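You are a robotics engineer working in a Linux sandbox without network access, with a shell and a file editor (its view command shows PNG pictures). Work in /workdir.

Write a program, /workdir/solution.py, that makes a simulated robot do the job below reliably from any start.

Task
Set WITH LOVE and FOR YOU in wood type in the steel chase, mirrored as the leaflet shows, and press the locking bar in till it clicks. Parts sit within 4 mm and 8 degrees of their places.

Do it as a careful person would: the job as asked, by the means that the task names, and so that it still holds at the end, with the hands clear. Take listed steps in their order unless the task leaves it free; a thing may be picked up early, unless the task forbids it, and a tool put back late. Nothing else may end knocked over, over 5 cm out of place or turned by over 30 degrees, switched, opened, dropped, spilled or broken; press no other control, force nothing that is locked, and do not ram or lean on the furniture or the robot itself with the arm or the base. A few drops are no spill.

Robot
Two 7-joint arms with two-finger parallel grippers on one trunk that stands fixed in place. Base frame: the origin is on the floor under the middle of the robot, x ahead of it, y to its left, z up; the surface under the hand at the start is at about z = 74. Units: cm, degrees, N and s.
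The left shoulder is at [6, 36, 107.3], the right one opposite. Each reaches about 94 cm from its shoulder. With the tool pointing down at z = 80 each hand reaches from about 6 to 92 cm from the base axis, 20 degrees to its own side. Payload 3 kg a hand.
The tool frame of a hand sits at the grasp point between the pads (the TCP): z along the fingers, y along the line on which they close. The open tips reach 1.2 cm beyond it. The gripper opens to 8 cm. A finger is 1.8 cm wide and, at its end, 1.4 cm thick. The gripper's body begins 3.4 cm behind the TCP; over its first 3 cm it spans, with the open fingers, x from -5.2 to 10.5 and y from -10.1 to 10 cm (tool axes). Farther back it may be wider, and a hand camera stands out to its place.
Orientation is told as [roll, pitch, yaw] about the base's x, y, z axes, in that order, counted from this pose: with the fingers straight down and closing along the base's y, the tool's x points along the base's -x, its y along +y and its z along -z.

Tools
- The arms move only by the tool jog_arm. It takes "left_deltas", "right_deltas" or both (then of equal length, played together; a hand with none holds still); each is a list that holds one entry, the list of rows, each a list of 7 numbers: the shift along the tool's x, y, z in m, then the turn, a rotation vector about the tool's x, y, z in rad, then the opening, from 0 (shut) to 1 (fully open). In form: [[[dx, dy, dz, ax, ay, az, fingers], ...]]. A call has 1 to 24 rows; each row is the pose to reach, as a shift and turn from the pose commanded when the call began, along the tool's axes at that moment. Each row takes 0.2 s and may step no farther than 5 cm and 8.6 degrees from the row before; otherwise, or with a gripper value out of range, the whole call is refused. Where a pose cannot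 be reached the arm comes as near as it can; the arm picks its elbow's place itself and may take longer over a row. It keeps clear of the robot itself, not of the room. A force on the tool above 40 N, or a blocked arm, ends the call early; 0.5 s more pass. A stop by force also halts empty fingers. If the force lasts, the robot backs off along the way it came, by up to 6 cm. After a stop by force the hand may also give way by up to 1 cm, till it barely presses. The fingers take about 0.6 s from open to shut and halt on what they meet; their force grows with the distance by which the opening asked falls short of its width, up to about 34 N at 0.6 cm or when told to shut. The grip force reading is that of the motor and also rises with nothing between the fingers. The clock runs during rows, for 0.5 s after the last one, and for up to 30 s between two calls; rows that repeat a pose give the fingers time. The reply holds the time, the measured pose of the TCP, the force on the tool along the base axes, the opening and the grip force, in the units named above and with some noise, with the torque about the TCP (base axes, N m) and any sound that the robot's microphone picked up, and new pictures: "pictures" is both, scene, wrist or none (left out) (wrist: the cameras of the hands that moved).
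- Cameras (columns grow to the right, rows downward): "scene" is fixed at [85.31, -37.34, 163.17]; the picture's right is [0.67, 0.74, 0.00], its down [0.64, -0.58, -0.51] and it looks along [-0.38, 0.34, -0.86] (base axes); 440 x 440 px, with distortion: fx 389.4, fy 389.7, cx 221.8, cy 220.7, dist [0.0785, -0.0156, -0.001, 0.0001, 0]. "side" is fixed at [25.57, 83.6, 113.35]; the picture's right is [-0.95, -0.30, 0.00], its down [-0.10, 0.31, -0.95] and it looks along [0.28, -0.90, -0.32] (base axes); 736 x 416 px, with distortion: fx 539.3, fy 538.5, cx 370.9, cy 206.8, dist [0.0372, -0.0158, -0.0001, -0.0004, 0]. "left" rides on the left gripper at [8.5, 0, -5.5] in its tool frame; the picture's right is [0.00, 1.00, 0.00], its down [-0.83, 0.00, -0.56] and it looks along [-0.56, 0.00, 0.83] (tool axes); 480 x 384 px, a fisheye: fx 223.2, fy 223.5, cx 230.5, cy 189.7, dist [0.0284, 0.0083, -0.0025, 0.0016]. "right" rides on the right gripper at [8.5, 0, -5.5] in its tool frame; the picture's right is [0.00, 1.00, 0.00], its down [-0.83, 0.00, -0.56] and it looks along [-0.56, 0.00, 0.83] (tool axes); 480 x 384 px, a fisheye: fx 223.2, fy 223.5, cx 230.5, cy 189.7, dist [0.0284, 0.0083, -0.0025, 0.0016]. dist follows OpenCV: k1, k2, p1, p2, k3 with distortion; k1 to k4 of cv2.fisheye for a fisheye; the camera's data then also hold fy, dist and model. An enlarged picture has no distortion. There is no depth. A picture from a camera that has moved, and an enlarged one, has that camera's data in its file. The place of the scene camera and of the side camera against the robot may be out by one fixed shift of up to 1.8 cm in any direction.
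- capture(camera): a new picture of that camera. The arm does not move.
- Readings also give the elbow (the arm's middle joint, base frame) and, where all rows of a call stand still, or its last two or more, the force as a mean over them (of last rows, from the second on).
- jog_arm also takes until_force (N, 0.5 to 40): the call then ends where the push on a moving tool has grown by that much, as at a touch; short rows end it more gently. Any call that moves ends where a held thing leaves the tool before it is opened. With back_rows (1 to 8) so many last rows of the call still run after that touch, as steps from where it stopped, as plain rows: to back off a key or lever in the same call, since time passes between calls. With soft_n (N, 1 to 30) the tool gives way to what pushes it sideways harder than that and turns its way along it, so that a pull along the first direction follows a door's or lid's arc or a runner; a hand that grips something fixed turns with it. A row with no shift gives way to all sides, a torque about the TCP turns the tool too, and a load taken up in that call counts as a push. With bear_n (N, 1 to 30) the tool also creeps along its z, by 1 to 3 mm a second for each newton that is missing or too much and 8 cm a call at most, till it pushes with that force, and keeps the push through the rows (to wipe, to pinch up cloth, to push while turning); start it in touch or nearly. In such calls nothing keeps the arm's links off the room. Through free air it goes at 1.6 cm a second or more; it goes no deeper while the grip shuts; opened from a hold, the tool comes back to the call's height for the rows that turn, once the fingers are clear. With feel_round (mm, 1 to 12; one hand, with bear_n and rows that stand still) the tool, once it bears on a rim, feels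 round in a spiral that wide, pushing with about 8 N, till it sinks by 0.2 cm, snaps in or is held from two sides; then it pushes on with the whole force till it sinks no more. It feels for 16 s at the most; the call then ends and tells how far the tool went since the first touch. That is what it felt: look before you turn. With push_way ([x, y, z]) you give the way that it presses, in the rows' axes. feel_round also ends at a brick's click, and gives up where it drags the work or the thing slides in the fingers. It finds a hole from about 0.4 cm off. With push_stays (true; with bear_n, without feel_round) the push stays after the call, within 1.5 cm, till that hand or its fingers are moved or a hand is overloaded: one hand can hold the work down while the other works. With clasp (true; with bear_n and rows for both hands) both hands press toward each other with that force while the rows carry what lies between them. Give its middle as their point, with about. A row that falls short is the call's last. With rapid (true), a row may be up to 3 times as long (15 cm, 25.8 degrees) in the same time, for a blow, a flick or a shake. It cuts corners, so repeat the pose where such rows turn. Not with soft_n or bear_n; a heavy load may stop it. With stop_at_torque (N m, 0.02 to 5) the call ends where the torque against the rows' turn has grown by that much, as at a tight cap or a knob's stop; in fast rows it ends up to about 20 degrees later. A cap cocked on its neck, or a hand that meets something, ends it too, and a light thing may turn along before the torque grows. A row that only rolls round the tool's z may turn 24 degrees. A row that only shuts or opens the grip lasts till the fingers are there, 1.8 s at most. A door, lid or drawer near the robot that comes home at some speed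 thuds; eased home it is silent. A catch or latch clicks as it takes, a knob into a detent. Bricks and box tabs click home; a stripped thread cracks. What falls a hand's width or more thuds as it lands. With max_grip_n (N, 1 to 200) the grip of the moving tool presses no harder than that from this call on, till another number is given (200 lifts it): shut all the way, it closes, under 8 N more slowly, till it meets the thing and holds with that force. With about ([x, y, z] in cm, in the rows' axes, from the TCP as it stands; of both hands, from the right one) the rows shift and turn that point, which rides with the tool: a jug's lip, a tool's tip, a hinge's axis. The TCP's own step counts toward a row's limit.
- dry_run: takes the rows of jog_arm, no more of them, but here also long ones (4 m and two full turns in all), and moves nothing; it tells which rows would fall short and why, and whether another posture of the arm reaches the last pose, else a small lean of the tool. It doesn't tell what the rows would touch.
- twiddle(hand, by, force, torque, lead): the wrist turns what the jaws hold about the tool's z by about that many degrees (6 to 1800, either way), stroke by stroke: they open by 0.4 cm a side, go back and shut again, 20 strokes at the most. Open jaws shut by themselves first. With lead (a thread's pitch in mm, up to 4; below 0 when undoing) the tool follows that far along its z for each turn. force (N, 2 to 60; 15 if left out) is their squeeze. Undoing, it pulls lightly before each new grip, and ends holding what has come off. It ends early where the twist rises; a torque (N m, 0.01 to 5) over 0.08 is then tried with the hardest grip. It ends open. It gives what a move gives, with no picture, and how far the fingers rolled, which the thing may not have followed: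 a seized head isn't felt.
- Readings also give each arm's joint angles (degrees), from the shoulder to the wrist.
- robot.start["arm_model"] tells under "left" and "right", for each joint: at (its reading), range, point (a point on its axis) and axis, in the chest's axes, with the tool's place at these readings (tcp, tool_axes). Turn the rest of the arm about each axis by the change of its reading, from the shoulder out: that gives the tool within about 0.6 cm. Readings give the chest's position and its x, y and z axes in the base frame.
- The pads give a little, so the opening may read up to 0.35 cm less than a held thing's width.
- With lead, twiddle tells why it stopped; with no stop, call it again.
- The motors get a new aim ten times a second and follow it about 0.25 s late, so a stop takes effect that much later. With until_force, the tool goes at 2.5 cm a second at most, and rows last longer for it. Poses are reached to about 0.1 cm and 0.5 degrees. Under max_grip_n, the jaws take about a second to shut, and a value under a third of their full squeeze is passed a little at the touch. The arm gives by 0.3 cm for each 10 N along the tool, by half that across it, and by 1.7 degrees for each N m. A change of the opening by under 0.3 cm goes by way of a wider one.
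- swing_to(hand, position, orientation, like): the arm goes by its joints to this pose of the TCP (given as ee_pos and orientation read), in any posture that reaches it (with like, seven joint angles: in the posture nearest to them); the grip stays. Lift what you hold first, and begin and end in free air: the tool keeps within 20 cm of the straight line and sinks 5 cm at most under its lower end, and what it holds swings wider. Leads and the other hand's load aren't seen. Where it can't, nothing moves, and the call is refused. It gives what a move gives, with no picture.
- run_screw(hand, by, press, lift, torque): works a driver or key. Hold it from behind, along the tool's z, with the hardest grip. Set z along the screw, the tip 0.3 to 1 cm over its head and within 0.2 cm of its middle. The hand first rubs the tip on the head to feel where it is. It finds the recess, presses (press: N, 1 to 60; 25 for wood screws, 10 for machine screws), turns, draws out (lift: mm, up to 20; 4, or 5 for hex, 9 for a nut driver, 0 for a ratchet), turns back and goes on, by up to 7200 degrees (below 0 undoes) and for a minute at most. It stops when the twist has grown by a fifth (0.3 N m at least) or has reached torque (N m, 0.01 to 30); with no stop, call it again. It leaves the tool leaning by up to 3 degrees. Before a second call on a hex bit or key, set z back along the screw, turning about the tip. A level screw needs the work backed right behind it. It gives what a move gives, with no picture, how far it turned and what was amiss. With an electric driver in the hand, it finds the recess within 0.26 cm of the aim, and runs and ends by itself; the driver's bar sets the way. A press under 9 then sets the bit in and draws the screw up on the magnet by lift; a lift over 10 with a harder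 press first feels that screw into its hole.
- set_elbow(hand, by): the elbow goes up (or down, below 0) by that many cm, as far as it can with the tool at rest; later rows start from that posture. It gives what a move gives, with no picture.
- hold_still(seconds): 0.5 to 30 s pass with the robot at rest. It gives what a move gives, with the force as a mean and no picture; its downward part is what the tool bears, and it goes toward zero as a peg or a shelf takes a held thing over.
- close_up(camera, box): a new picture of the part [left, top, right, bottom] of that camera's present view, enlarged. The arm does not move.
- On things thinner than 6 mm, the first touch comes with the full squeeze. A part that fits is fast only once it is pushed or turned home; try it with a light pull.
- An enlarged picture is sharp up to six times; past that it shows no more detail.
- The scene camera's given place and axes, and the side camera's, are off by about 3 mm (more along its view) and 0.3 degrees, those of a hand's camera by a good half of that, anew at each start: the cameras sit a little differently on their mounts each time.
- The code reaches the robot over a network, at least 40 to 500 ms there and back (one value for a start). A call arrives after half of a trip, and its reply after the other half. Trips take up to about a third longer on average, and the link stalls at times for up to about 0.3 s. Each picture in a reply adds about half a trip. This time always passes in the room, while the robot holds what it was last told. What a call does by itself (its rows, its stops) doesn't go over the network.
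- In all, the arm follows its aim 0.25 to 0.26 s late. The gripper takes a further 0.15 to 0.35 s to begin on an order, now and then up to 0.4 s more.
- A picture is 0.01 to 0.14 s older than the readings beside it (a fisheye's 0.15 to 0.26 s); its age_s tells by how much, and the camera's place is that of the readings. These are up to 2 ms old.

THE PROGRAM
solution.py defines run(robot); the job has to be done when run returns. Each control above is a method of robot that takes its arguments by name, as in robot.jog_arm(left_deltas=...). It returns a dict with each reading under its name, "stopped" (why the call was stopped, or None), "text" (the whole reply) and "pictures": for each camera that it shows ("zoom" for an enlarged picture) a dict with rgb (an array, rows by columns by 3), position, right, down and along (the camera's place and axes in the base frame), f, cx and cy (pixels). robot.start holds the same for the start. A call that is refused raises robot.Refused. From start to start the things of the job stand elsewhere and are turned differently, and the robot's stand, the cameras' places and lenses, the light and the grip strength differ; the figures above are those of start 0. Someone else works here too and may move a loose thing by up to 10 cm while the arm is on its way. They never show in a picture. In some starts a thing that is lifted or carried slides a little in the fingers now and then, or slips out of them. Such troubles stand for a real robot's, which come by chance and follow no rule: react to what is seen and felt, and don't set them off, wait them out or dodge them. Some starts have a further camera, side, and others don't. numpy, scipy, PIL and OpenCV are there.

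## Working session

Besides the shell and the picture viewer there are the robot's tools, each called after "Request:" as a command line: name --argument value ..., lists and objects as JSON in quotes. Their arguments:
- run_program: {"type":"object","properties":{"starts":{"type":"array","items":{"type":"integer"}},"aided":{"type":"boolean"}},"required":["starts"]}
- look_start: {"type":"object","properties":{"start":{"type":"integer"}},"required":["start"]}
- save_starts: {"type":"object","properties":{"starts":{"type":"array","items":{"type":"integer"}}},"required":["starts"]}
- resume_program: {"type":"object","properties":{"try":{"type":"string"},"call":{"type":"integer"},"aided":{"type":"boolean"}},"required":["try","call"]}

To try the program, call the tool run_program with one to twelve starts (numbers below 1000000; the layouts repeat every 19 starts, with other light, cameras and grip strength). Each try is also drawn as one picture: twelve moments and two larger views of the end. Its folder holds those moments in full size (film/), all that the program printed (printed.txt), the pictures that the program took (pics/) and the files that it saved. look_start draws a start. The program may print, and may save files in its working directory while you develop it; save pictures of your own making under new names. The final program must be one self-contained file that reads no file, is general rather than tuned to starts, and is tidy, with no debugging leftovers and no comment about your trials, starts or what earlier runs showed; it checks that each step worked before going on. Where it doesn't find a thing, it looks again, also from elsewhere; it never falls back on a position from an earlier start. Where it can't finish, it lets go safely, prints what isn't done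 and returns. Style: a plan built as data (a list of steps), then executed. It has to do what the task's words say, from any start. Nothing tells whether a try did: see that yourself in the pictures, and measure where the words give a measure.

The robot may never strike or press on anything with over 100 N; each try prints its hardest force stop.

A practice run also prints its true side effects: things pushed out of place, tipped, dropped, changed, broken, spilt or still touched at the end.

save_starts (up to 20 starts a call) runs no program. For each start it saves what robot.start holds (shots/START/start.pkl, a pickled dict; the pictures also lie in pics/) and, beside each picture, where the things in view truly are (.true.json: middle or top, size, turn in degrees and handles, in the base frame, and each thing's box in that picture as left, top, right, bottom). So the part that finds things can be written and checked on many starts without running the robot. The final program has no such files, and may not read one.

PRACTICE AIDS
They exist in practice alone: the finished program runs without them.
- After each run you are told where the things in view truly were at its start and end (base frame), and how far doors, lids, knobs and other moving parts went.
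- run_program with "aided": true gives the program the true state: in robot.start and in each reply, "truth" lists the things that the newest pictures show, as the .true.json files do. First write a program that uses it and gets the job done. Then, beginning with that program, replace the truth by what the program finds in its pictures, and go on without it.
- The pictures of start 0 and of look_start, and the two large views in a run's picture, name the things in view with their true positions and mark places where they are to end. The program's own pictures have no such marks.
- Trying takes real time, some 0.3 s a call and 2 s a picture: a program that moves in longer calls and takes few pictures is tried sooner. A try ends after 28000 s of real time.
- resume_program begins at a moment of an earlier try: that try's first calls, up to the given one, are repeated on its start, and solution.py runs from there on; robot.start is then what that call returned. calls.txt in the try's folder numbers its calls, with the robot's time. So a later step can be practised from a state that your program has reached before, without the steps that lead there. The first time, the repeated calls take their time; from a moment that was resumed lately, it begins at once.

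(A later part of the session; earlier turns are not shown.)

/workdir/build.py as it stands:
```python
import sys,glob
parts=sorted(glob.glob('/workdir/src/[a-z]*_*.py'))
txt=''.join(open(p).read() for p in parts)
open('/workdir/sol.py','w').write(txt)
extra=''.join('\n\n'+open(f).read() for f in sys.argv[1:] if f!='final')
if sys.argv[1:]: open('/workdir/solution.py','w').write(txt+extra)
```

```bash
cd /workdir && cat dbg.py
```

```text
# ---- development wrapper
import pickle as _pk, time as _tm, traceback as _tb, base64 as _b64, zlib as _zl
np.set_printoptions(precision=2, suppress=True, linewidth=200)
_S = dict(n=0, t=0.0, rec=[], log=None, setter=None, depth=0)
def LOG(*a):
    if _S['log'] is None: _S['log'] = open('log.txt', 'w')
    print(f"[{_S['n']:4d} {_S['t']:6.1f}]" + ' ' * _S['depth'], *a, file=_S['log'], flush=True)
def _plain(o):
    if isinstance(o, Hand): return {'__c': 'HandState', **{k: _plain(v) for k, v in o.__dict__.items() if k in ('aim', 'opening', 'load', 'eye', 'name')}}
    if isinstance(o, (Pose, Slab, Bar, Block, Bench, Eye)): return {'__c': type(o).__name__, **{k: _plain(v) for k, v in o.__dict__.items()}}
    if isinstance(o, (list, tuple)): return type(o)(_plain(v) for v in o)
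    return o
def _rich(o):
    if isinstance(o, dict) and '__c' in o:
        d = {k: _rich(v) for k, v in o.items() if k != '__c'}
        if o['__c'] == 'HandState': return d
        x = object.__new__(globals()[o['__c']]); x.__dict__.update(d); return x
    if isinstance(o, (list, tuple)): return type(o)(_rich(v) for v in o)
    return o
def _d(o):
    if isinstance(o, (Block, Bar)):
        R = o.pose.R
        return f"{o.sort}@{o.pose.p} tilt{np.degrees(np.arccos(np.clip(R[2,2],-1,1))):.0f} yaw{heading(R[:,0]):.1f}" + (' riv' + ','.join(r.sort + f'({r.pose.R[:,2]@R[:,2]:.0f})' for r in o.rivals) if getattr(o, 'rivals', 0) else '')
    if isinstance(o, Slab): return f'slab@{o.pose.p} {o.half} x{o.pose.R[:,0]}'
    if isinstance(o, Pose): return f'{o.p} yaw{heading(o.R[:,1])-90:.1f} lean{np.degrees(np.arcsin(np.clip(o.R[2,0],-1,1))):.1f} roll{np.degrees(np.arcsin(np.clip(o.R[2,1],-1,1))):.1f}'
    if isinstance(o, Hand): return o.name
    if isinstance(o, Step): return o.sort
    if isinstance(o, Carry): return f'{o.hand.name} {_d(o.thing)} take {_d(o.take)} open{o.opening:.1f} leave {_d(o.leave)}'
    if isinstance(o, (list, tuple)): return '[' + '; '.join(map(_d, o[:6])) + ']'
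    if isinstance(o, (View,)): return 'view'
    return str(o)[:60]
class _Proxy:
    def __init__(s, r): s.r = r; s.start = r.start; s.Refused = r.Refused
    def __getattr__(s, name):
        def call(**kw):
            _S['n'] += 1
            rep = getattr(s.r, name)(**kw)
            _S['t'] = rep.get('t', _S['t'])
            _S['rec'].append((name, kw, {**rep, 'pictures': {k: {a: b for a, b in v.items() if a != 'rgb'} for k, v in rep.get('pictures', {}).items()}}))
            snd = [l for l in rep['text'].split('\n') if any(w in l.lower() for w in ('sound', 'click', 'thud', 'heard'))]
            if snd: LOG('SOUND', snd)
            if name == 'jog_arm' and (rep['stopped'] or len(kw) > 1):
                h = 'left' if 'left_deltas' in kw else 'right'
                LOG('  jog', {k: v for k, v in kw.items() if 'deltas' not in k}, np.array(rep[h + '_ee_pos']), np.array(rep[h + '_orientation']), 'F', np.array(rep[h + '_wrist_force']), 'w', rep[h + '_gripper_width'], (rep['stopped'] or '')[:90])
            if name == 'dry_run' and 'fall short' in rep['text']: LOG('  dry', rep['text'][:200].replace('\n', ' '))
            return rep
        return call
def _wrap(cls, name, after=None):
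    f = getattr(cls, name)
    def g(self, *a, **k):
        LOG('>', name, *map(_d, a)); _S['depth'] += 1
        try: r = f(self, *a, **k)
        except Trouble as e: _S['depth'] -= 1; LOG('!', name, e); raise
        _S['depth'] -= 1
        if after: after(self, r, *a)
        return r
    setattr(cls, name, g)
def _things(self, *a):
    for t in self.bench.things + self.bench.lumps:
        if t not in _S.get('seen', []): LOG('    ', _d(t))
    _S['seen'] = self.bench.things + self.bench.lumps
def _save(name):
    s = _S['setter']; _pk.dump(dict(n=_S['n'], bench=_plain(s.bench), hands=_plain(s.hands)), open(name, 'wb'))
_mis = {}
for _c in (Block, Bar):
    def _m(self, views, _f=_c.misfit):
        r = _f(self, views); _mis['last'] = r; _mis.setdefault('all', []).append(round(float(r), 2)); return r
    _c.misfit = _m
_wrap(Looker, 'find_fixtures', lambda s, r: LOG('chase', _d(s.bench.chase), 'leaflet', _d(s.bench.leaflet)))
_wrap(Looker, 'measure_chase', lambda s, r: LOG('chase', s.bench.chase.p, heading(s.bench.chase.R[:, 0]), [(h.eye.error.p, np.degrees(to_rotvec(h.eye.error.R))) for h in s.hands]))
_wrap(Looker, 'survey', lambda s, r: (LOG('mat', s.bench.chase.into(s.bench.mat.pose.p), s.bench.mat.half, 'table', s.bench.chase.into(s.bench.table.pose.p), s.bench.table.half), _things(s)))
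def _fc(views, chase, things, reaches, calibrate=False, _f=fit_chase):
    r = _f(views, chase, things, reaches, calibrate)
    if _S['setter'].bench.mat: LOG('chase fit', len(views), r[0].p, round(heading(r[0].R[:, 0]), 2), round(r[1], 3))
    return r
fit_chase = _fc
def _insp(self, _f=Looker.inspect_form):
    was = [(t, t.pose) for t in self.bench.in_chase()]; _mis['all'] = []
    if was: LOG('> inspect')
    _f(self); C = self.bench.chase
    if was: LOG('inspect', '; '.join(f"{t.sort[:2]} " + (f"{(t.pose.p - p.p)[0]:.2f},{(t.pose.p - p.p)[1]:.2f} {wrap(heading(t.pose.R[:,0]) - heading(p.R[:,0])):.0f}" if t in self.bench.things else 'GONE') for t, p in was), 'mf', _mis['all'])
Looker.inspect_form = _insp
_wrap(Looker, 'study', lambda s, r, t: LOG('=', _d(r), f"mf {_mis.get('last',9):.2f}"))
_wrap(Looker, 'confirm', lambda s, r, h, t: LOG('=', r, _d(t), 'in chase', s.bench.chase.into(t.pose.p), f"mf {_mis.get('last',9):.2f}"))
def _lip(self, step, hand, opening, _f=Typesetter.leave_in_place):
    t = hand.load.sort
    try: _f(self, step, hand, opening)
    finally: LOG('left', t, _d(self.bench.things[-1]), self.bench.chase.into(self.bench.things[-1].pose.p), f"mf {_mis.get('last',9):.2f}")
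Typesetter.leave_in_place = _lip
def _lih(self, hand, _f=Looker.look_in_hand):
    a = hand.load.pose; _mis['all'] = []
    try: _f(self, hand)
    finally: LOG('in hand: moved', hand.load.pose.p - a.p, np.degrees(to_rotvec(hand.load.pose.R @ a.R.T)), 'w', hand.width, 'mf', _mis['all'][0], _mis['last'])
Looker.look_in_hand = _lih
_wrap(Typesetter, 'look_into_place', lambda s, r, st: LOG('=', st not in s.open_steps(), _mis['all'][-6:]))
def _meas(self, thing, views, _f=Bench.measure):
    r = _f(self, thing, views)
    if views: thing.misfit(self.isolate(views, thing))
    return r
Bench.measure = _meas
for _n in ('draw_out', 'pick', 'stage', 'put_down', 'clear_hands'): _wrap(Typesetter, _n)
def _wig(self, carry, *a, _f=Typesetter.wiggle, **k):
    LOG('wiggle from', round(self.height(carry), 2), 'at', self.bench.chase.R.T @ (carry.hand.held().pose.p - carry.target.p))
    r = _f(self, carry, *a, **k); LOG('wiggle ->', r, self.bench.chase.R.T @ (carry.hand.held().pose.p - carry.target.p)); return r
Typesetter.wiggle = _wig
def _carry_out(self, step, _f=Typesetter.carry_out):
    k = [s is step for s in PLAN].index(True); _S['k'] = k
    if k >= STOP_STEP: self.setbacks += [step] * 9; raise Trouble('dev stop')
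    if step not in self.setbacks: _save(f'state{k:02d}.pkl')
    LOG('==== STEP', k, step.sort, np.round([step.x, step.y], 2))
    try: return _f(self, step)
    except Trouble as e: LOG('!!', e); raise
Typesetter.carry_out = _carry_out
def _bring(self, step, carry, _f=Typesetter.bring_over):
    _f(self, step, carry)
    if RANDOM_DROPS and 'rng' not in _S:
        rng = _S['rng'] = np.random.default_rng(int(abs(sum(self.left.robot.start['left_ee_pos'])) * 1000))
        for k in rng.choice(RANDOM_DROPS[0], RANDOM_DROPS[1], replace=False):
            DROPS[int(k)] = (PLAN[k].aside * rng.uniform(-0.3, 1), rng.uniform(-2.5, 2.5), 4.5)
        LOG('DROPS', DROPS)
    at = DROPS.pop(_S['k'], None)
    if at:
        h = carry.hand; h.move(self.over(carry, *at)); LOG('TEST DROP', at)
        h.opening = 5; h.jog_still(1); h.jog_still(2); lost, h.load = h.load, None
        raise Trouble(f'the {lost.sort} was dropped for a test')
Typesetter.bring_over = _bring
STOP_STEP, RESUME_STATE, DROPS, FILM, RANDOM_DROPS = 99, None, {}, (), None
def _film(name):
    f = getattr(Hand, name)
    def g(self, *a, **k):
        r = f(self, *a, **k)
        if _S.get('k') in FILM and _S.get('film') and not _S.get('in_film'):
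            self.robot.hold_still(seconds=0.5); self.capture(); LOG('FILM', name, self.pose.p, self.width, self.force)
        return r
    setattr(Hand, name, g)
for _n in ('feel', 'set_opening', 'move'): _film(_n)
def _sb(self, *a, _f=Typesetter.set_block):
    _S['film'] = True
    try: _f(self, *a)
    finally: _S['film'] = False
Typesetter.set_block = _sb
def _init(self, robot, _f=Typesetter.__init__):
    _f(self, robot); _S['setter'] = self
    if RESUME_STATE:
        st = _pk.loads(_zl.decompress(_b64.b64decode(RESUME_STATE))); self.bench = _rich(st['bench']); _S['n'] = st['n']
        for h, d in zip(self.hands, _rich(st['hands'])): h.__dict__.update(d)
        skip = [1]
        self.take_stock = lambda: skip.pop() if skip else Typesetter.take_stock(self)
Typesetter.__init__ = _init
_run = run
def run(robot):
    t0 = _tm.process_time()
    try: _run(_Proxy(robot))
    except Exception: LOG(_tb.format_exc()); print(_tb.format_exc()[-700:])
    LOG('cpu', _tm.process_time() - t0)
    _pk.dump(({**robot.start, 'pictures': {k: {a: b for a, b in v.items() if a != 'rgb'} for k, v in robot.start['pictures'].items()}}, _S['rec']), open('rec.pkl', 'wb'))
    if _S['setter'] and _S['setter'].bench: _save('state_end.pkl')
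```

```bash
cd /workdir && python3 build.py final && cp solution.py w/bak/solution_022pre.py && cat src/a_base.py src/b_const.py src/c_view.py
```

```text
"""Sets WITH LOVE and FOR YOU in wood type, mirrored, and locks the two lines in the chase.

PLAN lists the parts with their places. The hands' cameras find the chase and read every block by
its outline and its face. Each part is taken up, turned face up if need be, felt into its place and
looked at there. After a setback the robot takes stock and goes on with the first open step.
"""
import contextlib
import functools
import itertools
import re
from dataclasses import dataclass, field, replace

import cv2
import numpy as np
from scipy.optimize import linprog, minimize
from scipy.spatial.transform import Rotation

UP = np.array([0.0, 0.0, 1.0])
DOWNWARD = np.diag([-1.0, 1.0, -1.0])  # the tool's axes at orientation [0, 0, 0]


class Trouble(Exception):
    """A step did not work out; the text says how."""


def turn(axis, degrees):
    return Rotation.from_euler(axis, degrees, degrees=True).as_matrix()


def from_rotvec(vector):
    return Rotation.from_rotvec(vector).as_matrix()


def to_rotvec(matrix):
    return Rotation.from_matrix(matrix).as_rotvec()


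def angle_between(a, b):
    """The turn in degrees that takes one set of axes to the other."""
    return np.degrees(np.arccos(np.clip((np.sum(a * b) - 1) / 2, -1, 1)))


def least_turn(a, b):
    """The smallest rotation that takes one direction to another."""
    return Rotation.align_vectors([b], [a])[0].as_matrix()


def nearest_axis(axes, direction):
    both = np.hstack([axes, -axes])
    return both[:, np.argmax(direction @ both)]


def wrap(degrees):
    return (degrees + 180) % 360 - 180


def heading(vector):
    return np.degrees(np.arctan2(vector[1], vector[0]))


def unit(vector):
    return vector / np.linalg.norm(vector, axis=-1, keepdims=True)


def tool_axes(yaw, lean=0.0):
    """Fingers down at this yaw; a lean above zero raises the hand's camera."""
    return turn('z', yaw) @ DOWNWARD @ turn('y', lean)


@dataclass
class Pose:
    p: np.ndarray
    R: np.ndarray = field(default_factory=lambda: np.eye(3))

    def __matmul__(self, other):
        return Pose(self.p + self.R @ other.p, self.R @ other.R)

    def inverse(self):
        return Pose(-self.R.T @ self.p, self.R.T)

    def out(self, points):
        """Points of this frame, told in the outer frame."""
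        return np.asarray(points, float) @ self.R.T + self.p

    def into(self, points):
        """Points of the outer frame, told in this frame."""
        return (np.asarray(points, float) - self.p) @ self.R

    def shifted(self, by):
        return Pose(self.p + by, self.R)

    def raised(self, by):
        return self.shifted(UP * by)

    def backed(self, by):
        """A tool pose drawn back along its fingers."""
        return self.shifted(-self.R[:, 2] * by)


def box_corners(half):
    return np.array(list(itertools.product((-1, 1), repeat=3))) * half


# ---------------------------------------------------------------- the hand and the parts, in cm

TIP = 1.22           # the fingertips reach this far beyond the TCP
FINGER_WIDTH = 1.8
FINGER_THICKNESS = 1.4
FULL_OPENING = 8.0
WRIST = 21.0         # behind the TCP
REACH = (26, 82)     # from the shoulder to the wrist
GIVE = np.array([0.015, 0.015, 0.03])  # of the arm, for each newton along the tool's axes

# The chase's frame: origin in the middle, level with the top of its walls; x across the lines.
CHASE_INSIDE = np.array([4.42, 9.29])  # half sides
CHASE_WALL = 1.23
CHASE_DEPTH = 0.9
NOTCH_X, NOTCH_HALF, NOTCH_DEPTH = -0.94, 0.84, 0.72
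MAT_BELOW, TABLE_BELOW = 1.2, 2.1      # under the top of the chase's walls
LEAFLET_HALF = np.array([16.0, 22.5, 8.0])  # up the sheet, across it, and into its stand

SPACING_BAR, LOCKING_BAR = 'spacing bar', 'locking bar'
BARS = {SPACING_BAR: ('brown', (19.9, 1.6, 1.2)), LOCKING_BAR: ('green', (18.4, 1.8, 1.2))}
KNOB_WIDTH, KNOB_HEIGHT = 1.6, 2.0
KNOB_MIDDLE = 2.0  # of its head, over the middle of the bar

TABLE_HEIGHT = 74.0  # roughly
FAR_LINE, NEAR_LINE, LOCKING_X = 1.34, -3.08, 3.4
FAR_PLAY = (-0.2, 1.7)  # the far line is set with room for the fingers, and pushed home at the end
BELOW_RIM = 0.75     # a part that is less high over the bed has entered its slot
CHASE_ERROR = 0.04   # the most by which its edges may typically miss the model's
MOST_SETBACKS = 6    # at one step
HOVER = 6.0          # the hand looks at a thing from this far over its hold

# Where the left hand stands to look, from the chase: offset, yaw and lean. The right is mirrored.
CHASE_STATIONS = [((-13, 12, 22), 0, 0), ((-3, 0, 13), 10, 10), ((0, 2, 14), 90, 0),
                  ((-1, 0, 16), 90, 30), ((0, 0, 12), 170, 0)]
SURVEY_STATIONS = [((-16, 20, 22), 0), ((-5, 32, 22), 90), ((4, 22, 22), 170)]
PROOF_STATIONS = [(3, 0, 0), (-1, -5, 90)]  # x, y from the blocks that are looked at, and yaw
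# Where the TCP may stand, in the tool's axes, from a block that is studied.
STUDY_OFFSETS = np.array([(3, 0, -7), (0, 0, -8), (3, 0, -12), (-2, 0, -12), (0, 0, -18)], float)


# ---------------------------------------------------------------- pictures

CUT_SCALE = 30  # pixels to the cm in a cutout

# Each material as margins that are all above zero where a pixel has its colour. red and yellow
# are log(R/G) and log(G/B), dark is minus the log brightness, all counted from the mat's colour.
MATERIALS = {
    'wood': lambda red, yellow, dark: (8 * (red + yellow - 0.2 - 0.2 * np.clip(dark, -0.45, 0)),
                                       10 * (yellow - 1.15 * red + 0.03), 15 * (red + 0.01),
                                       3 * (1.7 - dark)),
    'brown': lambda red, yellow, dark: (10 * (red - 0.14), 10 * (1.15 * red - 0.03 - yellow),
                                        15 * yellow, 5 * (0.55 - red)),
    'green': lambda red, yellow, dark: (10 * (yellow - red - 0.13), 10 * (-red - 0.11)),
    'brass': lambda red, yellow, dark: (5 * (yellow - 0.42), 10 * (red + 0.05)),
    'red': lambda red, yellow, dark: (3 * (red - 0.55), 3 * (red - 2.5 * yellow - 0.3)),
    'ink': lambda red, yellow, dark: (3 * (dark - 0.55), 4 * (0.25 - red - yellow)),
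}
BLENDS = {'face': ('ink', 'red'), 'coloured': ('wood', 'brown', 'green', 'red')}
# The two colour channels whose difference steps up at the border of a material.
CHANNELS = {'wood': (1, 2), 'brown': (0, 1), 'green': (1, 0)}


@dataclass
class Eye:
    """What has been learnt about a hand's camera."""
    mount: Pose                      # as given, in the tool's frame
    error: Pose = field(default_factory=lambda: Pose(np.zeros(3)))
    tint: np.ndarray = field(default_factory=lambda: np.zeros(3))  # log colour of the mat


def camera_pose(picture):
    axes = np.stack([picture['right'], picture['down'], picture['along']], axis=1)
    return Pose(np.array(picture['position'], float), Rotation.from_matrix(axes).as_matrix())


def behind_hand(lens, points, opening):
    """Whether the fingers or the palm hide points from the lens, all in the tool's frame."""
    ray, hidden = points - lens, False
    for x in (1.1, -1.1):
        share = (lens[0] - x) / np.maximum(-ray[..., 0], 1e-6)
        out = np.abs(lens[1] + ray[..., 1] * share) - opening / 2
        up = TIP - (lens[2] + ray[..., 2] * share)
        finger = (up > -0.3) & (out > -0.15) & (out < FINGER_THICKNESS + 0.4 + 0.4 * up)
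        hidden = hidden | (share < 1) & (finger | (up > 3.9) & (x > 0))
    return hidden


class View:
    """A picture of a hand's camera, with its geometry and its colour maps."""

    def __init__(self, picture, eye, opening, given=None):
        self.rgb = np.asarray(picture['rgb'])
        self.eye, self.opening = eye, opening
        self.given = given or camera_pose(picture)
        self.tool = self.given @ eye.mount.inverse()
        self.focal = np.array([picture['f'], picture.get('fy', picture['f'])])
        self.centre = np.array([picture['cx'], picture['cy']])
        self.fisheye = picture['dist'] if picture.get('model') == 'fisheye' else None
        self.size = np.array(self.rgb.shape[1::-1])
        self.maps = {}

    @property
    def pose(self):
        return self.given @ self.eye.error

    def sharpness(self, point):
        """Pixels to the cm at a point."""
        return self.focal[0] / np.linalg.norm(point - self.pose.p, axis=-1)

    def project(self, points):
        local = self.pose.into(points)
        across, depth = local[..., :2], local[..., 2:]
        if self.fisheye is None:
            return self.centre + self.focal * across / np.maximum(depth, 1e-3)
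        radius = np.linalg.norm(across, axis=-1, keepdims=True) + 1e-9
        angle = np.arctan2(radius, depth)
        bent = angle * np.polyval([*self.fisheye[::-1], 1], angle ** 2)
        return self.centre + self.focal * across * bent / radius

    def shows(self, points):
        """Whether points lie in the picture, clear of the hand."""
        pixels = self.project(points)
        inside = np.all((pixels > 1) & (pixels < self.size - 2), axis=-1)
        if self.fisheye is not None:
            inside &= np.linalg.norm(pixels - self.centre, axis=-1) < 1.1 * self.focal[0]
        return inside & ~behind_hand(self.eye.mount.p, self.tool.into(points), self.opening)

    def paint(self, image, outlines, value):
        loops = [np.round(self.project(loop).clip(-2000, 2000) * 16).astype(np.int32)
                 for loop in outlines]
        cv2.fillPoly(image, loops, value, shift=4)

    def paint_solid(self, image, corners, value):
        pixels = np.round(self.project(corners).clip(-2000, 2000) * 16).astype(np.int32)
        cv2.fillConvexPoly(image, cv2.convexHull(pixels), value, shift=4)

    def cover(self, things, rim=1):
        """A mask of the pixels that these things take, with a rim of so many pixels."""
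        image = np.zeros(self.size[::-1], np.uint8)
        for thing in things:
            for pose, half in thing.boxes():
                corners = pose.out(box_corners(half))
                if self.pose.into(corners)[:, 2].min() > 0:
                    self.paint_solid(image, corners, 1)
        return cv2.dilate(image, np.ones((2 * rim + 1, 2 * rim + 1)))

    def sample(self, image, points):
        """Values of an image of this view at a two-dimensional array of points."""
        pixels = self.project(points).astype(np.float32)
        return cv2.remap(image, pixels, None, cv2.INTER_LINEAR, borderMode=cv2.BORDER_REPLICATE)

    def map(self, name):
        """How much each pixel looks like this material, from 0 to 1."""
        if name not in self.maps:
            self.maps[name] = self.judge(name)
        return self.maps[name]

    def judge(self, name):
        if name in BLENDS:
            return np.max([self.map(part) for part in BLENDS[name]], axis=0)
        smooth = cv2.GaussianBlur(self.rgb.astype(np.float32), (0, 0), 0.7)
        logs = np.log(smooth + 6) - self.eye.tint.astype(np.float32)
        dark = -logs.mean(axis=2)
        if name == 'dark':  # not bounded: minus the brightness, that of the mat being 1
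            return -np.exp(-dark)
        red, yellow = logs[..., 0] - logs[..., 1], logs[..., 1] - logs[..., 2]
        red = np.where(smooth[..., 0] > 250, np.maximum(red, yellow / 2), red)  # cut off in a gleam
        margins = MATERIALS[name](red, yellow, dark)
        rough = np.clip(0.5 + np.min(margins, axis=0), 0, 1)
        if self.fisheye is not None or name not in CHANNELS:
            return rough
        # Blur leaves a border half way up the step in colour.
        square, mask = np.ones((5, 5)), (rough > 0.5).astype(np.uint8)
        step = np.subtract(*(np.exp(logs[..., k]) for k in CHANNELS[name]))
        low, high = cv2.erode(step, square), cv2.dilate(step, square)
        border = (step - low) / np.maximum(high - low, 0.04)
        return np.where(cv2.erode(mask, square), 1, border * cv2.dilate(mask, np.ones((3, 3))))


class Cutout(View):
    """The part of a view round a point, as a camera aimed there would show it."""

    def __init__(self, view, point, radius):
        camera, side = view.pose, int(2 * radius * CUT_SCALE)
        distance = np.linalg.norm(point - camera.p)
        along = (point - camera.p) / distance
        right = unit(np.cross(camera.R[:, 1], along))
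        self.given = Pose(camera.p, np.stack([right, np.cross(along, right), along], axis=1))
        self.eye, self.fisheye, self.maps = Eye(None, tint=view.eye.tint), None, {}
        self.focal = np.full(2, CUT_SCALE * distance)
        self.centre, self.size = np.full(2, (side - 1) / 2), np.full(2, side)
        cells = side // 2
        half = (side / 2) * (1 - 1 / cells) / CUT_SCALE
        sheet = level_grid((0, 0), (half, half), distance, 2 * half / (cells - 1))
        sheet = self.given.out(sheet.swapaxes(0, 1))
        pixels = cv2.resize(view.project(sheet).astype(np.float32), (2 * side, 2 * side))
        self.rgb = cv2.resize(cv2.remap(view.rgb, pixels, None, cv2.INTER_LINEAR), (side, side),
                              interpolation=cv2.INTER_AREA)
        self.usable = cv2.resize(view.shows(sheet).astype(np.float32), (side, side)) > 0.99

    @property
    def pose(self):
        return self.given

    def shows(self, points):
        pixels = np.round(self.project(points)).astype(int)
        inside = np.all((pixels > 1) & (pixels < self.size - 2), axis=-1)
        pixels = pixels.clip(0, self.size - 1)
        return inside & self.usable[pixels[..., 1], pixels[..., 0]]


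def level_grid(centre, half, z, step):
    """Points of a level plane; x runs along the first index and y along the second."""
    xs, ys = (c + np.arange(-h, h + step / 2, step) for c, h in zip(centre, half))
    return np.stack([*np.meshgrid(xs, ys, indexing='ij'), np.full((len(xs), len(ys)), z)], -1)


def patches(mask, grid):
    """The points of a grid, grouped by the connected parts of a mask."""
    count, labels = cv2.connectedComponents(mask.astype(np.uint8))
    return [grid[labels == k] for k in range(1, count)]


def morph(mask, operation, width):
    disc = cv2.getStructuringElement(cv2.MORPH_ELLIPSE, (width, width))
    return cv2.morphologyEx(mask.astype(np.uint8), operation, disc) > 0


def seen_share(views, grid, test):
    """For each point, the share of the views showing it in which it passes a test."""
    shown = np.array([view.shows(grid) for view in views])
    passed = np.array([test(view) for view in views])
    return (shown * passed).sum(0) / np.maximum(shown.sum(0), 1)
```

```bash
cd /workdir && cat src/cc_fit.py src/d_chase.py src/f_bench.py
```

```text
# ---------------------------------------------------------------- fitting models to edges

def edge(start, end, out, facing, spacing, trim=0.08):
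    """Rows of point, tangent, the way out of the material, and two ways that face the viewer."""
    start, end = np.array(start, float), np.array(end, float)
    count = max(1, round(np.linalg.norm(end - start) / spacing))
    shares = trim + (1 - 2 * trim) * (np.arange(count) + 0.5) / count
    tangent = unit(end - start)
    return [[start + s * (end - start), tangent, out, *facing] for s in shares]


@functools.cache
def unit_box_edges(counts):
    rows, axes = [], np.eye(3)
    for a, b, c in itertools.permutations(range(3)):
        for seen, hidden in itertools.product((axes[a], -axes[a]), (axes[b], -axes[b])):
            rows += edge(seen + hidden - axes[c], seen + hidden + axes[c], hidden,
                         (seen, -hidden), 2 / counts[c])
    return np.array(rows, float)


def box_edges(half):
    """Edges of a box; each counts where it is a part of the outline."""
    rows = unit_box_edges(tuple(np.round(6 * half ** 0.6).astype(int))).copy()
    rows[:, 0] *= half
    return rows


def outline_points(view, pose, edges):
    """The points of a model's edges that a view shows as borders, and the ways across them."""
    points = pose.out(edges[:, 0])
    tangent, out, first, second = (edges[:, k] @ pose.R.T for k in range(1, 5))
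    sight = unit(view.pose.p - points)
    used = (np.sum(first * sight, 1) > 0.02) & (np.sum(second * sight, 1) > 0)
    used &= view.shows(points)
    across = unit(np.cross(tangent[used], sight[used]))
    return points[used], across * np.where(np.sum(across * out[used], 1) < 0, -1, 1)[:, None]


def probe(view, material, pose, edges, reach):
    """Looks across a model's edges for the material's border.

    Gives the edge points, the directions looked along and how far off the border was found."""
    points, across = outline_points(view, pose, edges)
    if not len(points):
        return points, across, np.zeros(0)
    step = max(0.6 / view.sharpness(pose.p), reach / 20)
    offsets = step * np.arange(-int(reach / step) - 3, int(reach / step) + 4)
    values = view.sample(view.map(material), points[:, None] + offsets[:, None] * across[:, None])
    drop, offsets = values[:, :-4] - values[:, 4:], offsets[2:-2]
    best = np.argmax(drop / (1 + (offsets / reach) ** 2), axis=1)
    peak = drop[np.arange(len(best)), best]
    near = np.abs(np.arange(len(offsets)) - best[:, None]) <= 3
    weights = near * np.maximum(drop - 0.5 * peak[:, None], 0) + 1e-9
    found = peak > (0.1 if material == 'dark' else 0.25)
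    return points[found], across[found], (weights @ offsets / weights.sum(1))[found]


def robust_solve(rows, gaps, prior_rows, prior_gaps, scale):
    """Least squares in which far-off edge points count little. Priors come ready weighted."""
    step = np.zeros(prior_rows.shape[1])
    for widen in (3, 1.5, 1):
        weights = 1 / (1 + ((gaps - rows @ step) / (scale * widen)) ** 2) / (3 * scale) ** 2
        step = np.linalg.solve(rows.T @ (rows * weights[:, None]) + prior_rows.T @ prior_rows,
                               rows.T @ (gaps * weights) + prior_rows.T @ prior_gaps)
    return step


def motion_rows(points, across, centre):
    return np.hstack([across, np.cross(points - centre, across)])


def moved(pose, step):
    return Pose(pose.p + step[:3], from_rotvec(step[3:6]) @ pose.R)


def resting(floor, slack):
    """A prior that lays a box flat on a floor, to within slack."""
    def prior(pose, half):
        k = np.argmax(np.abs(pose.R[2]))
        tilt = np.cross(pose.R[:, k] * np.sign(pose.R[2, k]), UP)
        rows = np.zeros((3, 9))
        rows[0, 2], rows[0, 6 + k], rows[1, 3], rows[2, 4] = 1, -1, 1, 1
        return rows / slack, np.array([floor + half[k] - pose.p[2], tilt[0], tilt[1]]) / slack
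    return prior


def near(anchor, shifts, turns, axes=np.eye(3)):
    """A prior that keeps a box by an anchor: within so many cm along and degrees about axes."""
    weights = np.kron(np.eye(2), axes.T) / np.r_[shifts, np.radians(turns)][:, None]

    def prior(pose, _):
        gaps = np.r_[anchor.p - pose.p, to_rotvec(anchor.R @ pose.R.T)]
        return np.hstack([weights, np.zeros((6, 3))]), weights @ gaps
    return prior


def fit_box(views, material, pose, half, reaches, prior=None, play=0.0, edges=None):
    """Fits a box to the borders of a material; its half sides may change by about play."""
    usual = half
    for reach in reaches:
        outline = box_edges(half) if edges is None else edges
        points, across, gaps = map(np.concatenate, zip(
            *(probe(view, material, pose, outline, reach) for view in views)))
        local = pose.into(points)
        growth = np.sign(local) * (np.abs(local) > half - 1e-6) * (across @ pose.R)
        spread = np.r_[[0.6] * 3, [0.6 / half.max()] * 3, play + np.full(3, 1e-5)]
        priors, pulls = np.diag(1 / spread), np.r_[np.zeros(6), usual - half] / spread
        if prior:
            rows, wanted = prior(pose, half)
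            priors, pulls = np.vstack([priors, rows]), np.r_[pulls, wanted]
        step = robust_solve(np.hstack([motion_rows(points, across, pose.p), growth]), gaps,
                            priors, pulls, reach / 5)
        pose, half = moved(pose, step), np.clip(half + step[6:], 0.55 * usual, 1.6 * usual)
    return pose, half


# ---------------------------------------------------------------- the chase

@functools.cache
def chase_edges():
    (ix, iy), rows = CHASE_INSIDE, []
    ox, oy = CHASE_INSIDE + CHASE_WALL
    floor, x, y = -CHASE_DEPTH * UP, np.eye(3)[0], np.eye(3)[1]
    for s in (1, -1):
        rows += edge((s * ox, -oy, 0), (s * ox, oy, 0), s * x, (UP, -s * x), 0.6)
        rows += edge((-ox, s * oy, 0), (ox, s * oy, 0), s * y, (UP, -s * y), 0.3)
        inner = [((s * ix, 1 - iy, 0), (s * ix, iy - 1, 0), -s * x, 0.6),
                 ((0.7 - ix, s * iy, 0), (NOTCH_X - NOTCH_HALF, s * iy, 0), -s * y, 0.3),
                 ((NOTCH_X + NOTCH_HALF, s * iy, 0), (ix - 0.7, s * iy, 0), -s * y, 0.3)]
        for start, end, out, spacing in inner:
            rows += edge(start, end, out, (UP, -out), spacing)
            rows += edge(start + floor, end + floor, out, (UP, out), spacing)
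    return np.array(rows, float)


def spot_chase(view, z):
    """A rough pose of the chase, a dark frame of known size, or None."""
    step = 0.25
    grid = level_grid((55, 0), (34, 40), z - MAT_BELOW / 2, step)
    light = np.log(view.sample(view.rgb, grid).mean(axis=2, dtype=np.float32) + 10)
    window = level_grid((0, 0), (10, 13), 0, step)
    best, pose = 0.4, None
    for yaw in range(-30, 31, 3):
        local = np.abs(window @ turn('z', yaw))[..., :2]
        off_wall = np.max(local - CHASE_INSIDE - CHASE_WALL / 2, axis=-1)
        pattern = np.where(np.abs(off_wall) < CHASE_WALL / 2, -3.0, 1.0 * (np.abs(off_wall) < 2.4))
        scores = cv2.matchTemplate(light, pattern.astype(np.float32), cv2.TM_CCOEFF_NORMED)
        if scores.max() > best:
            corner = np.array(np.unravel_index(scores.argmax(), scores.shape))
            middle = tuple(corner + np.array(window.shape[:2]) // 2)
            best, pose = scores.max(), Pose(grid[middle] + UP * MAT_BELOW / 2, turn('z', yaw))
    return pose


def open_edges(view, chase, things):
    """The edges of the chase that none of these things hides in a view."""
    edges = chase_edges()
    return edges[view.sample(view.cover(things, 3), chase.out(edges[None, :, 0]))[0] == 0]


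def shows_chase(view, chase, things):
    """Whether a view has a fair part of the chase's edges where they should be."""
    edges = open_edges(view, chase, things)
    gaps = probe(view, 'dark', chase, edges, 0.5)[2]
    return np.sum(np.abs(gaps) < 0.15) >= 0.25 * len(outline_points(view, chase, edges)[0])


def align_chase(views, chase, things):
    """Shifts the chase to where the pictures have the most contrast across its edges."""
    shifts, contrast = level_grid((0, 0), (1.6, 1.6), 0, 0.2).reshape(-1, 3), 0
    for view in views:
        points, across = outline_points(view, chase, open_edges(view, chase, things))
        if len(points):
            sides = [shifts[:, None] + points + by * across for by in (-0.25, 0.25)]
            on_wall, off_wall = (view.sample(view.map('dark'), side).clip(-1) for side in sides)
            is_bare = sum(view.sample(view.map('coloured'), side) for side in sides) < 0.5
            contrast += np.sum(is_bare * np.clip(on_wall - off_wall, -0.5, 0.5), axis=1)
    return chase.shifted(shifts[np.argmax(contrast)]) if np.any(contrast) else chase


def fit_chase(views, chase, things, reaches, calibrate=False):
    """Fits the chase's pose, and if asked the errors of the cameras' mounts, to its edges.

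    Gives the pose and the typical distance of the edges from where the model has them."""
    eyes = list({id(view.eye): view.eye for view in views}.values()) if calibrate else []
    for reach in reaches:
        rows, gaps = [], []
        for view in views:
            edges = open_edges(view, chase, things)
            points, across, found = probe(view, 'dark', chase, edges, reach)
            camera = view.pose
            own = -motion_rows(camera.into(points), across @ camera.R, 0)
            rows.append(np.hstack([motion_rows(points, across, chase.p)]
                                  + [own * (eye is view.eye) for eye in eyes]))
            gaps.append(found)
        rows, gaps = np.vstack(rows), np.concatenate(gaps)
        spread = [1, 1, 1e-4, 1e-5, 1e-5, 0.1]
        spread += [0.2, 0.2, 0.3, 0.003, 0.003, 0.003] * len(eyes)
        errors = [np.r_[eye.error.p, to_rotvec(eye.error.R)] for eye in eyes]
        pull = -np.concatenate([np.zeros(6), *errors])
        step = robust_solve(rows, gaps, np.diag(1 / np.array(spread)), pull / spread, reach / 6)
        chase = moved(chase, step)
        for eye, part in zip(eyes, step[6:].reshape(-1, 6)):
            eye.error = eye.error @ Pose(part[:3], from_rotvec(part[3:]))
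    return chase, np.median(np.abs(gaps)) if len(gaps) > 25 else np.inf


def mat_colour(view, chase):
    """The log colour of the mat round the chase."""
    grid = level_grid(chase.p[:2] - (2, 0), CHASE_INSIDE + (7, 10), chase.p[2] - MAT_BELOW, 0.5)
    clear = np.any(np.abs(chase.into(grid))[..., :2] > CHASE_INSIDE + 3, axis=-1) & view.shows(grid)
    logs = np.log(view.sample(cv2.blur(view.rgb.astype(np.float32), (3, 3)), grid)[clear] + 6)
    brightness = logs.mean(axis=1, keepdims=True)
    return np.median(logs - brightness, axis=0) + np.median(brightness)


# ---------------------------------------------------------------- the mat, the leaflet, the bars

@dataclass(eq=False)
class Slab:
    """A box that stays where it is."""
    pose: Pose
    half: np.ndarray

    def boxes(self):
        return [(self.pose, self.half)]


def box_distance(points, pose, half):
    """How far points are from a box; below zero inside it."""
    over = np.abs(pose.into(points)) - half
    return np.linalg.norm(np.maximum(over, 0), axis=-1) + np.minimum(over.max(axis=-1), 0)


def chase_walls(chase):
    slabs, (ix, iy) = [], CHASE_INSIDE
    for s in (1, -1):
        for middle, half in (((s * (ix + CHASE_WALL / 2), 0), (CHASE_WALL / 2, iy + CHASE_WALL)),
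                             ((0, s * (iy + CHASE_WALL / 2)), (ix, CHASE_WALL / 2))):
            slabs.append(Slab(chase @ Pose(np.array([*middle, -1.0])), np.array([*half, 1.0])))
    return slabs + [Slab(chase @ Pose(-UP * (CHASE_DEPTH + 1)), np.array([ix, iy, 1.0]))]


def find_mat_and_table(views, chase):
    """Outward from the chase it gets light where the mat ends, and dark where the table does."""
    local = level_grid((0, 0), (40, 70), -TABLE_BELOW, 0.25)
    grid, off_chase = chase.out(local), np.max(np.abs(local[..., :2]) - CHASE_INSIDE, axis=-1)
    levels = seen_share(views, grid, lambda view: view.sample(
        view.map('dark') * (view.map('wood') - 1), grid))
    dull = np.median(levels[(off_chase > 3) & (off_chase < 5)])
    light = levels > (dull + np.median(levels[levels > 1.2 * dull])) / 2
    mat, table = np.zeros((2, 2, 3)) + [(0, 0, -TABLE_BELOW), (0, 0, -MAT_BELOW)]
    for k, (end, way) in itertools.product((0, 1), enumerate((-1, 1))):
        band = np.abs(local[..., 1 - k].mean(k)) < (25, 15)[k]
        places = local[..., k].mean(1 - k) * way
        shares = light.compress(band, 1 - k).mean(1 - k)
        rim = places[(places > CHASE_INSIDE[k] + 3) & (shares > 0.35)].min(initial=40)
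        mat[end, k] = way * rim
        table[end, k] = way * places[(places > rim + 2) & (shares < 0.1)].min(initial=70)
    table[0, 2], table[1] = -50, (50, table[1, 1], 50)  # the leaflet hides the far edge
    mat, table = ((chase @ Pose((low + high) / 2), (high - low) / 2) for low, high in (mat, table))
    mat = fit_box(views, 'dark', *mat, (1.5, 1.0, 0.5), resting(chase.p[2] - TABLE_BELOW, 1e-3),
                  np.array([1, 1, 0]))
    return Slab(*mat), Slab(*table)


def find_leaflet(views, chase):
    """The leaflet leans back behind the chase: the plane on which its pictures agree."""
    def plane(back, yaw, lean):
        return Pose(chase.p + (back, 0, -TABLE_BELOW), turn('z', yaw) @ turn('y', lean - 90))

    def strokes(view, points, blur):
        """The upright strokes of the print, and where the view shows them."""
        shade = cv2.GaussianBlur(view.sample(view.map('dark'), points), (0, 0), blur)
        shown = morph(view.shows(points), cv2.MORPH_ERODE, 5)
        slope = np.gradient(shade, axis=1)
        return np.sign(slope) * np.sqrt(np.maximum(np.abs(slope) - 0.02, 0)), shown

    def likeness(guess, sheet, blur):
        layers = [strokes(view, plane(*guess).out(sheet), blur) for view in views]
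        pairs = [(a * both, b * both) for (a, one), (b, other) in itertools.combinations(layers, 2)
                 for both in [one & other]]
        return sum(a * b for a, b in pairs), sum(a * a + b * b for a, b in pairs) / 2

    def misfit(guess, blur):
        shared, whole = likeness(guess, middle_part, blur)
        return -shared.sum() / (whole.sum() + 1)

    middle_part = level_grid((16, 0), (14, 18), 0, 0.6)
    guesses = itertools.product(np.arange(8, 30, 1.0), (-8, 0, 8), range(10, 55, 5))
    best = min((minimize(misfit, guess, args=(0.7,), method='Nelder-Mead', options={
        'initial_simplex': guess + np.vstack([np.zeros(3), np.diag([1, 3, 3])]), 'xatol': 0.05})
        for guess in sorted(guesses, key=lambda guess: misfit(guess, 1.5))[:4]),
        key=lambda result: result.fun)
    if best.fun > -0.5:
        return None
    sheet = level_grid((16, 0), (14, 50), 0, 0.5)
    shared, whole = (part.sum(axis=0) for part in likeness(best.x, sheet, 0.7))
    printed = np.convolve(2 * shared - whole, np.ones(int(4 * LEAFLET_HALF[1]) - 7), 'same')
    middle = sheet[0, printed > 0.98 * printed.max(), 1].mean()
    return Slab(plane(*best.x) @ Pose(np.array([LEAFLET_HALF[0], middle, 0.3 - LEAFLET_HALF[2]])),
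                LEAFLET_HALF)


@dataclass(eq=False)
class Bar:
    """Its frame: origin in the middle of its body, x along it, z up."""
    sort: str
    pose: Pose
    rivals, stagings, most_misfit = (), 0, 0.45

    @property
    def material(self):
        return BARS[self.sort][0]

    @property
    def half(self):
        return np.array(BARS[self.sort][1]) / 2

    @property
    def upright(self):
        return self.pose.R[2, 2] > 0.8

    def boxes(self):
        knob = [(self.pose @ Pose(UP * (self.half[2] + KNOB_HEIGHT / 2)),
                 np.array([KNOB_WIDTH, KNOB_WIDTH, KNOB_HEIGHT]) / 2)]
        return [(self.pose, self.half)] + knob * (self.sort == LOCKING_BAR)

    def outlines(self):
        """Where its colour may end: round its body or, if the sides gleam, round its top."""
        body, up = box_edges(self.half), nearest_axis(np.eye(3), self.pose.R[2])
        top = body[body[:, 3] @ up == 1]
        top[:, 4] = up
        return body, top

    def roll_shown(self, views):
        """The quarter turn about its length that takes its knob to where these views show it."""
        def score(roll):
            knob = level_grid((0, 0), (0.4, 0.4), KNOB_MIDDLE, 0.4) @ turn('x', roll).T
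            grid = self.pose.out(knob)
            return seen_share(views, grid, lambda view: view.sample(view.map('brass'), grid)).mean()

        return max((0, 90, -90), key=lambda roll: score(roll) - 0.15 * bool(roll))

    def fitted(self, views, reaches, prior=None):
        poses = (fit_box(views, self.material, self.pose, self.half, reaches, prior, edges=edges)[0]
                 for edges in self.outlines())
        return min((replace(self, pose=pose) for pose in poses), key=lambda bar: bar.misfit(views))

    def count_met(self, views, edges):
        """At how many points of these edges its colour ends, and how many the views show."""
        met = shown = 0
        for view in views:
            gaps = probe(view, self.material, self.pose, edges, 0.4)[2]
            met += np.sum(np.abs(gaps) < 0.08 + 0.7 / view.sharpness(self.pose.p))
            shown += len(outline_points(view, self.pose, edges)[0])
        return met, shown

    def misfit(self, views):
        """The share of its outline that isn't where its colour ends, plus 1 if an end isn't."""
        whole = [self.count_met(views, edges) for edges in self.outlines()]
        ends = [[self.count_met(views, edges[edges[:, 0, 0] == end]) for edges in self.outlines()]
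                for end in (self.half[0], -self.half[0])]
        lacks_end = any(all(shown > 3 and met < 0.3 * shown for met, shown in end) for end in ends)
        return 1 - max(met / max(shown, 30) for met, shown in whole) + lacks_end


def spot_bar(sort, views, grid):
    """The bar of this sort, roughly, if it lies among the points of a grid."""
    material, (length, width, _) = BARS[sort]
    share = seen_share(views, grid, lambda view: view.sample(view.map(material), grid))
    step = grid[1, 0, 0] - grid[0, 0, 0]
    for part in sorted(patches(morph(share > 0.55, cv2.MORPH_CLOSE, int(3 / step)), grid),
                       key=len, reverse=True):
        middle, sides, angle = cv2.minAreaRect(part[:, :2].astype(np.float32))
        if 0.75 * length < max(sides) < 1.2 * length and min(sides) < 2.5 * width:
            yaw = angle if sides[0] > sides[1] else angle + 90
            return Bar(sort, Pose(np.array([*middle, np.median(part[:, 2])]), turn('z', yaw)))
    return None
```

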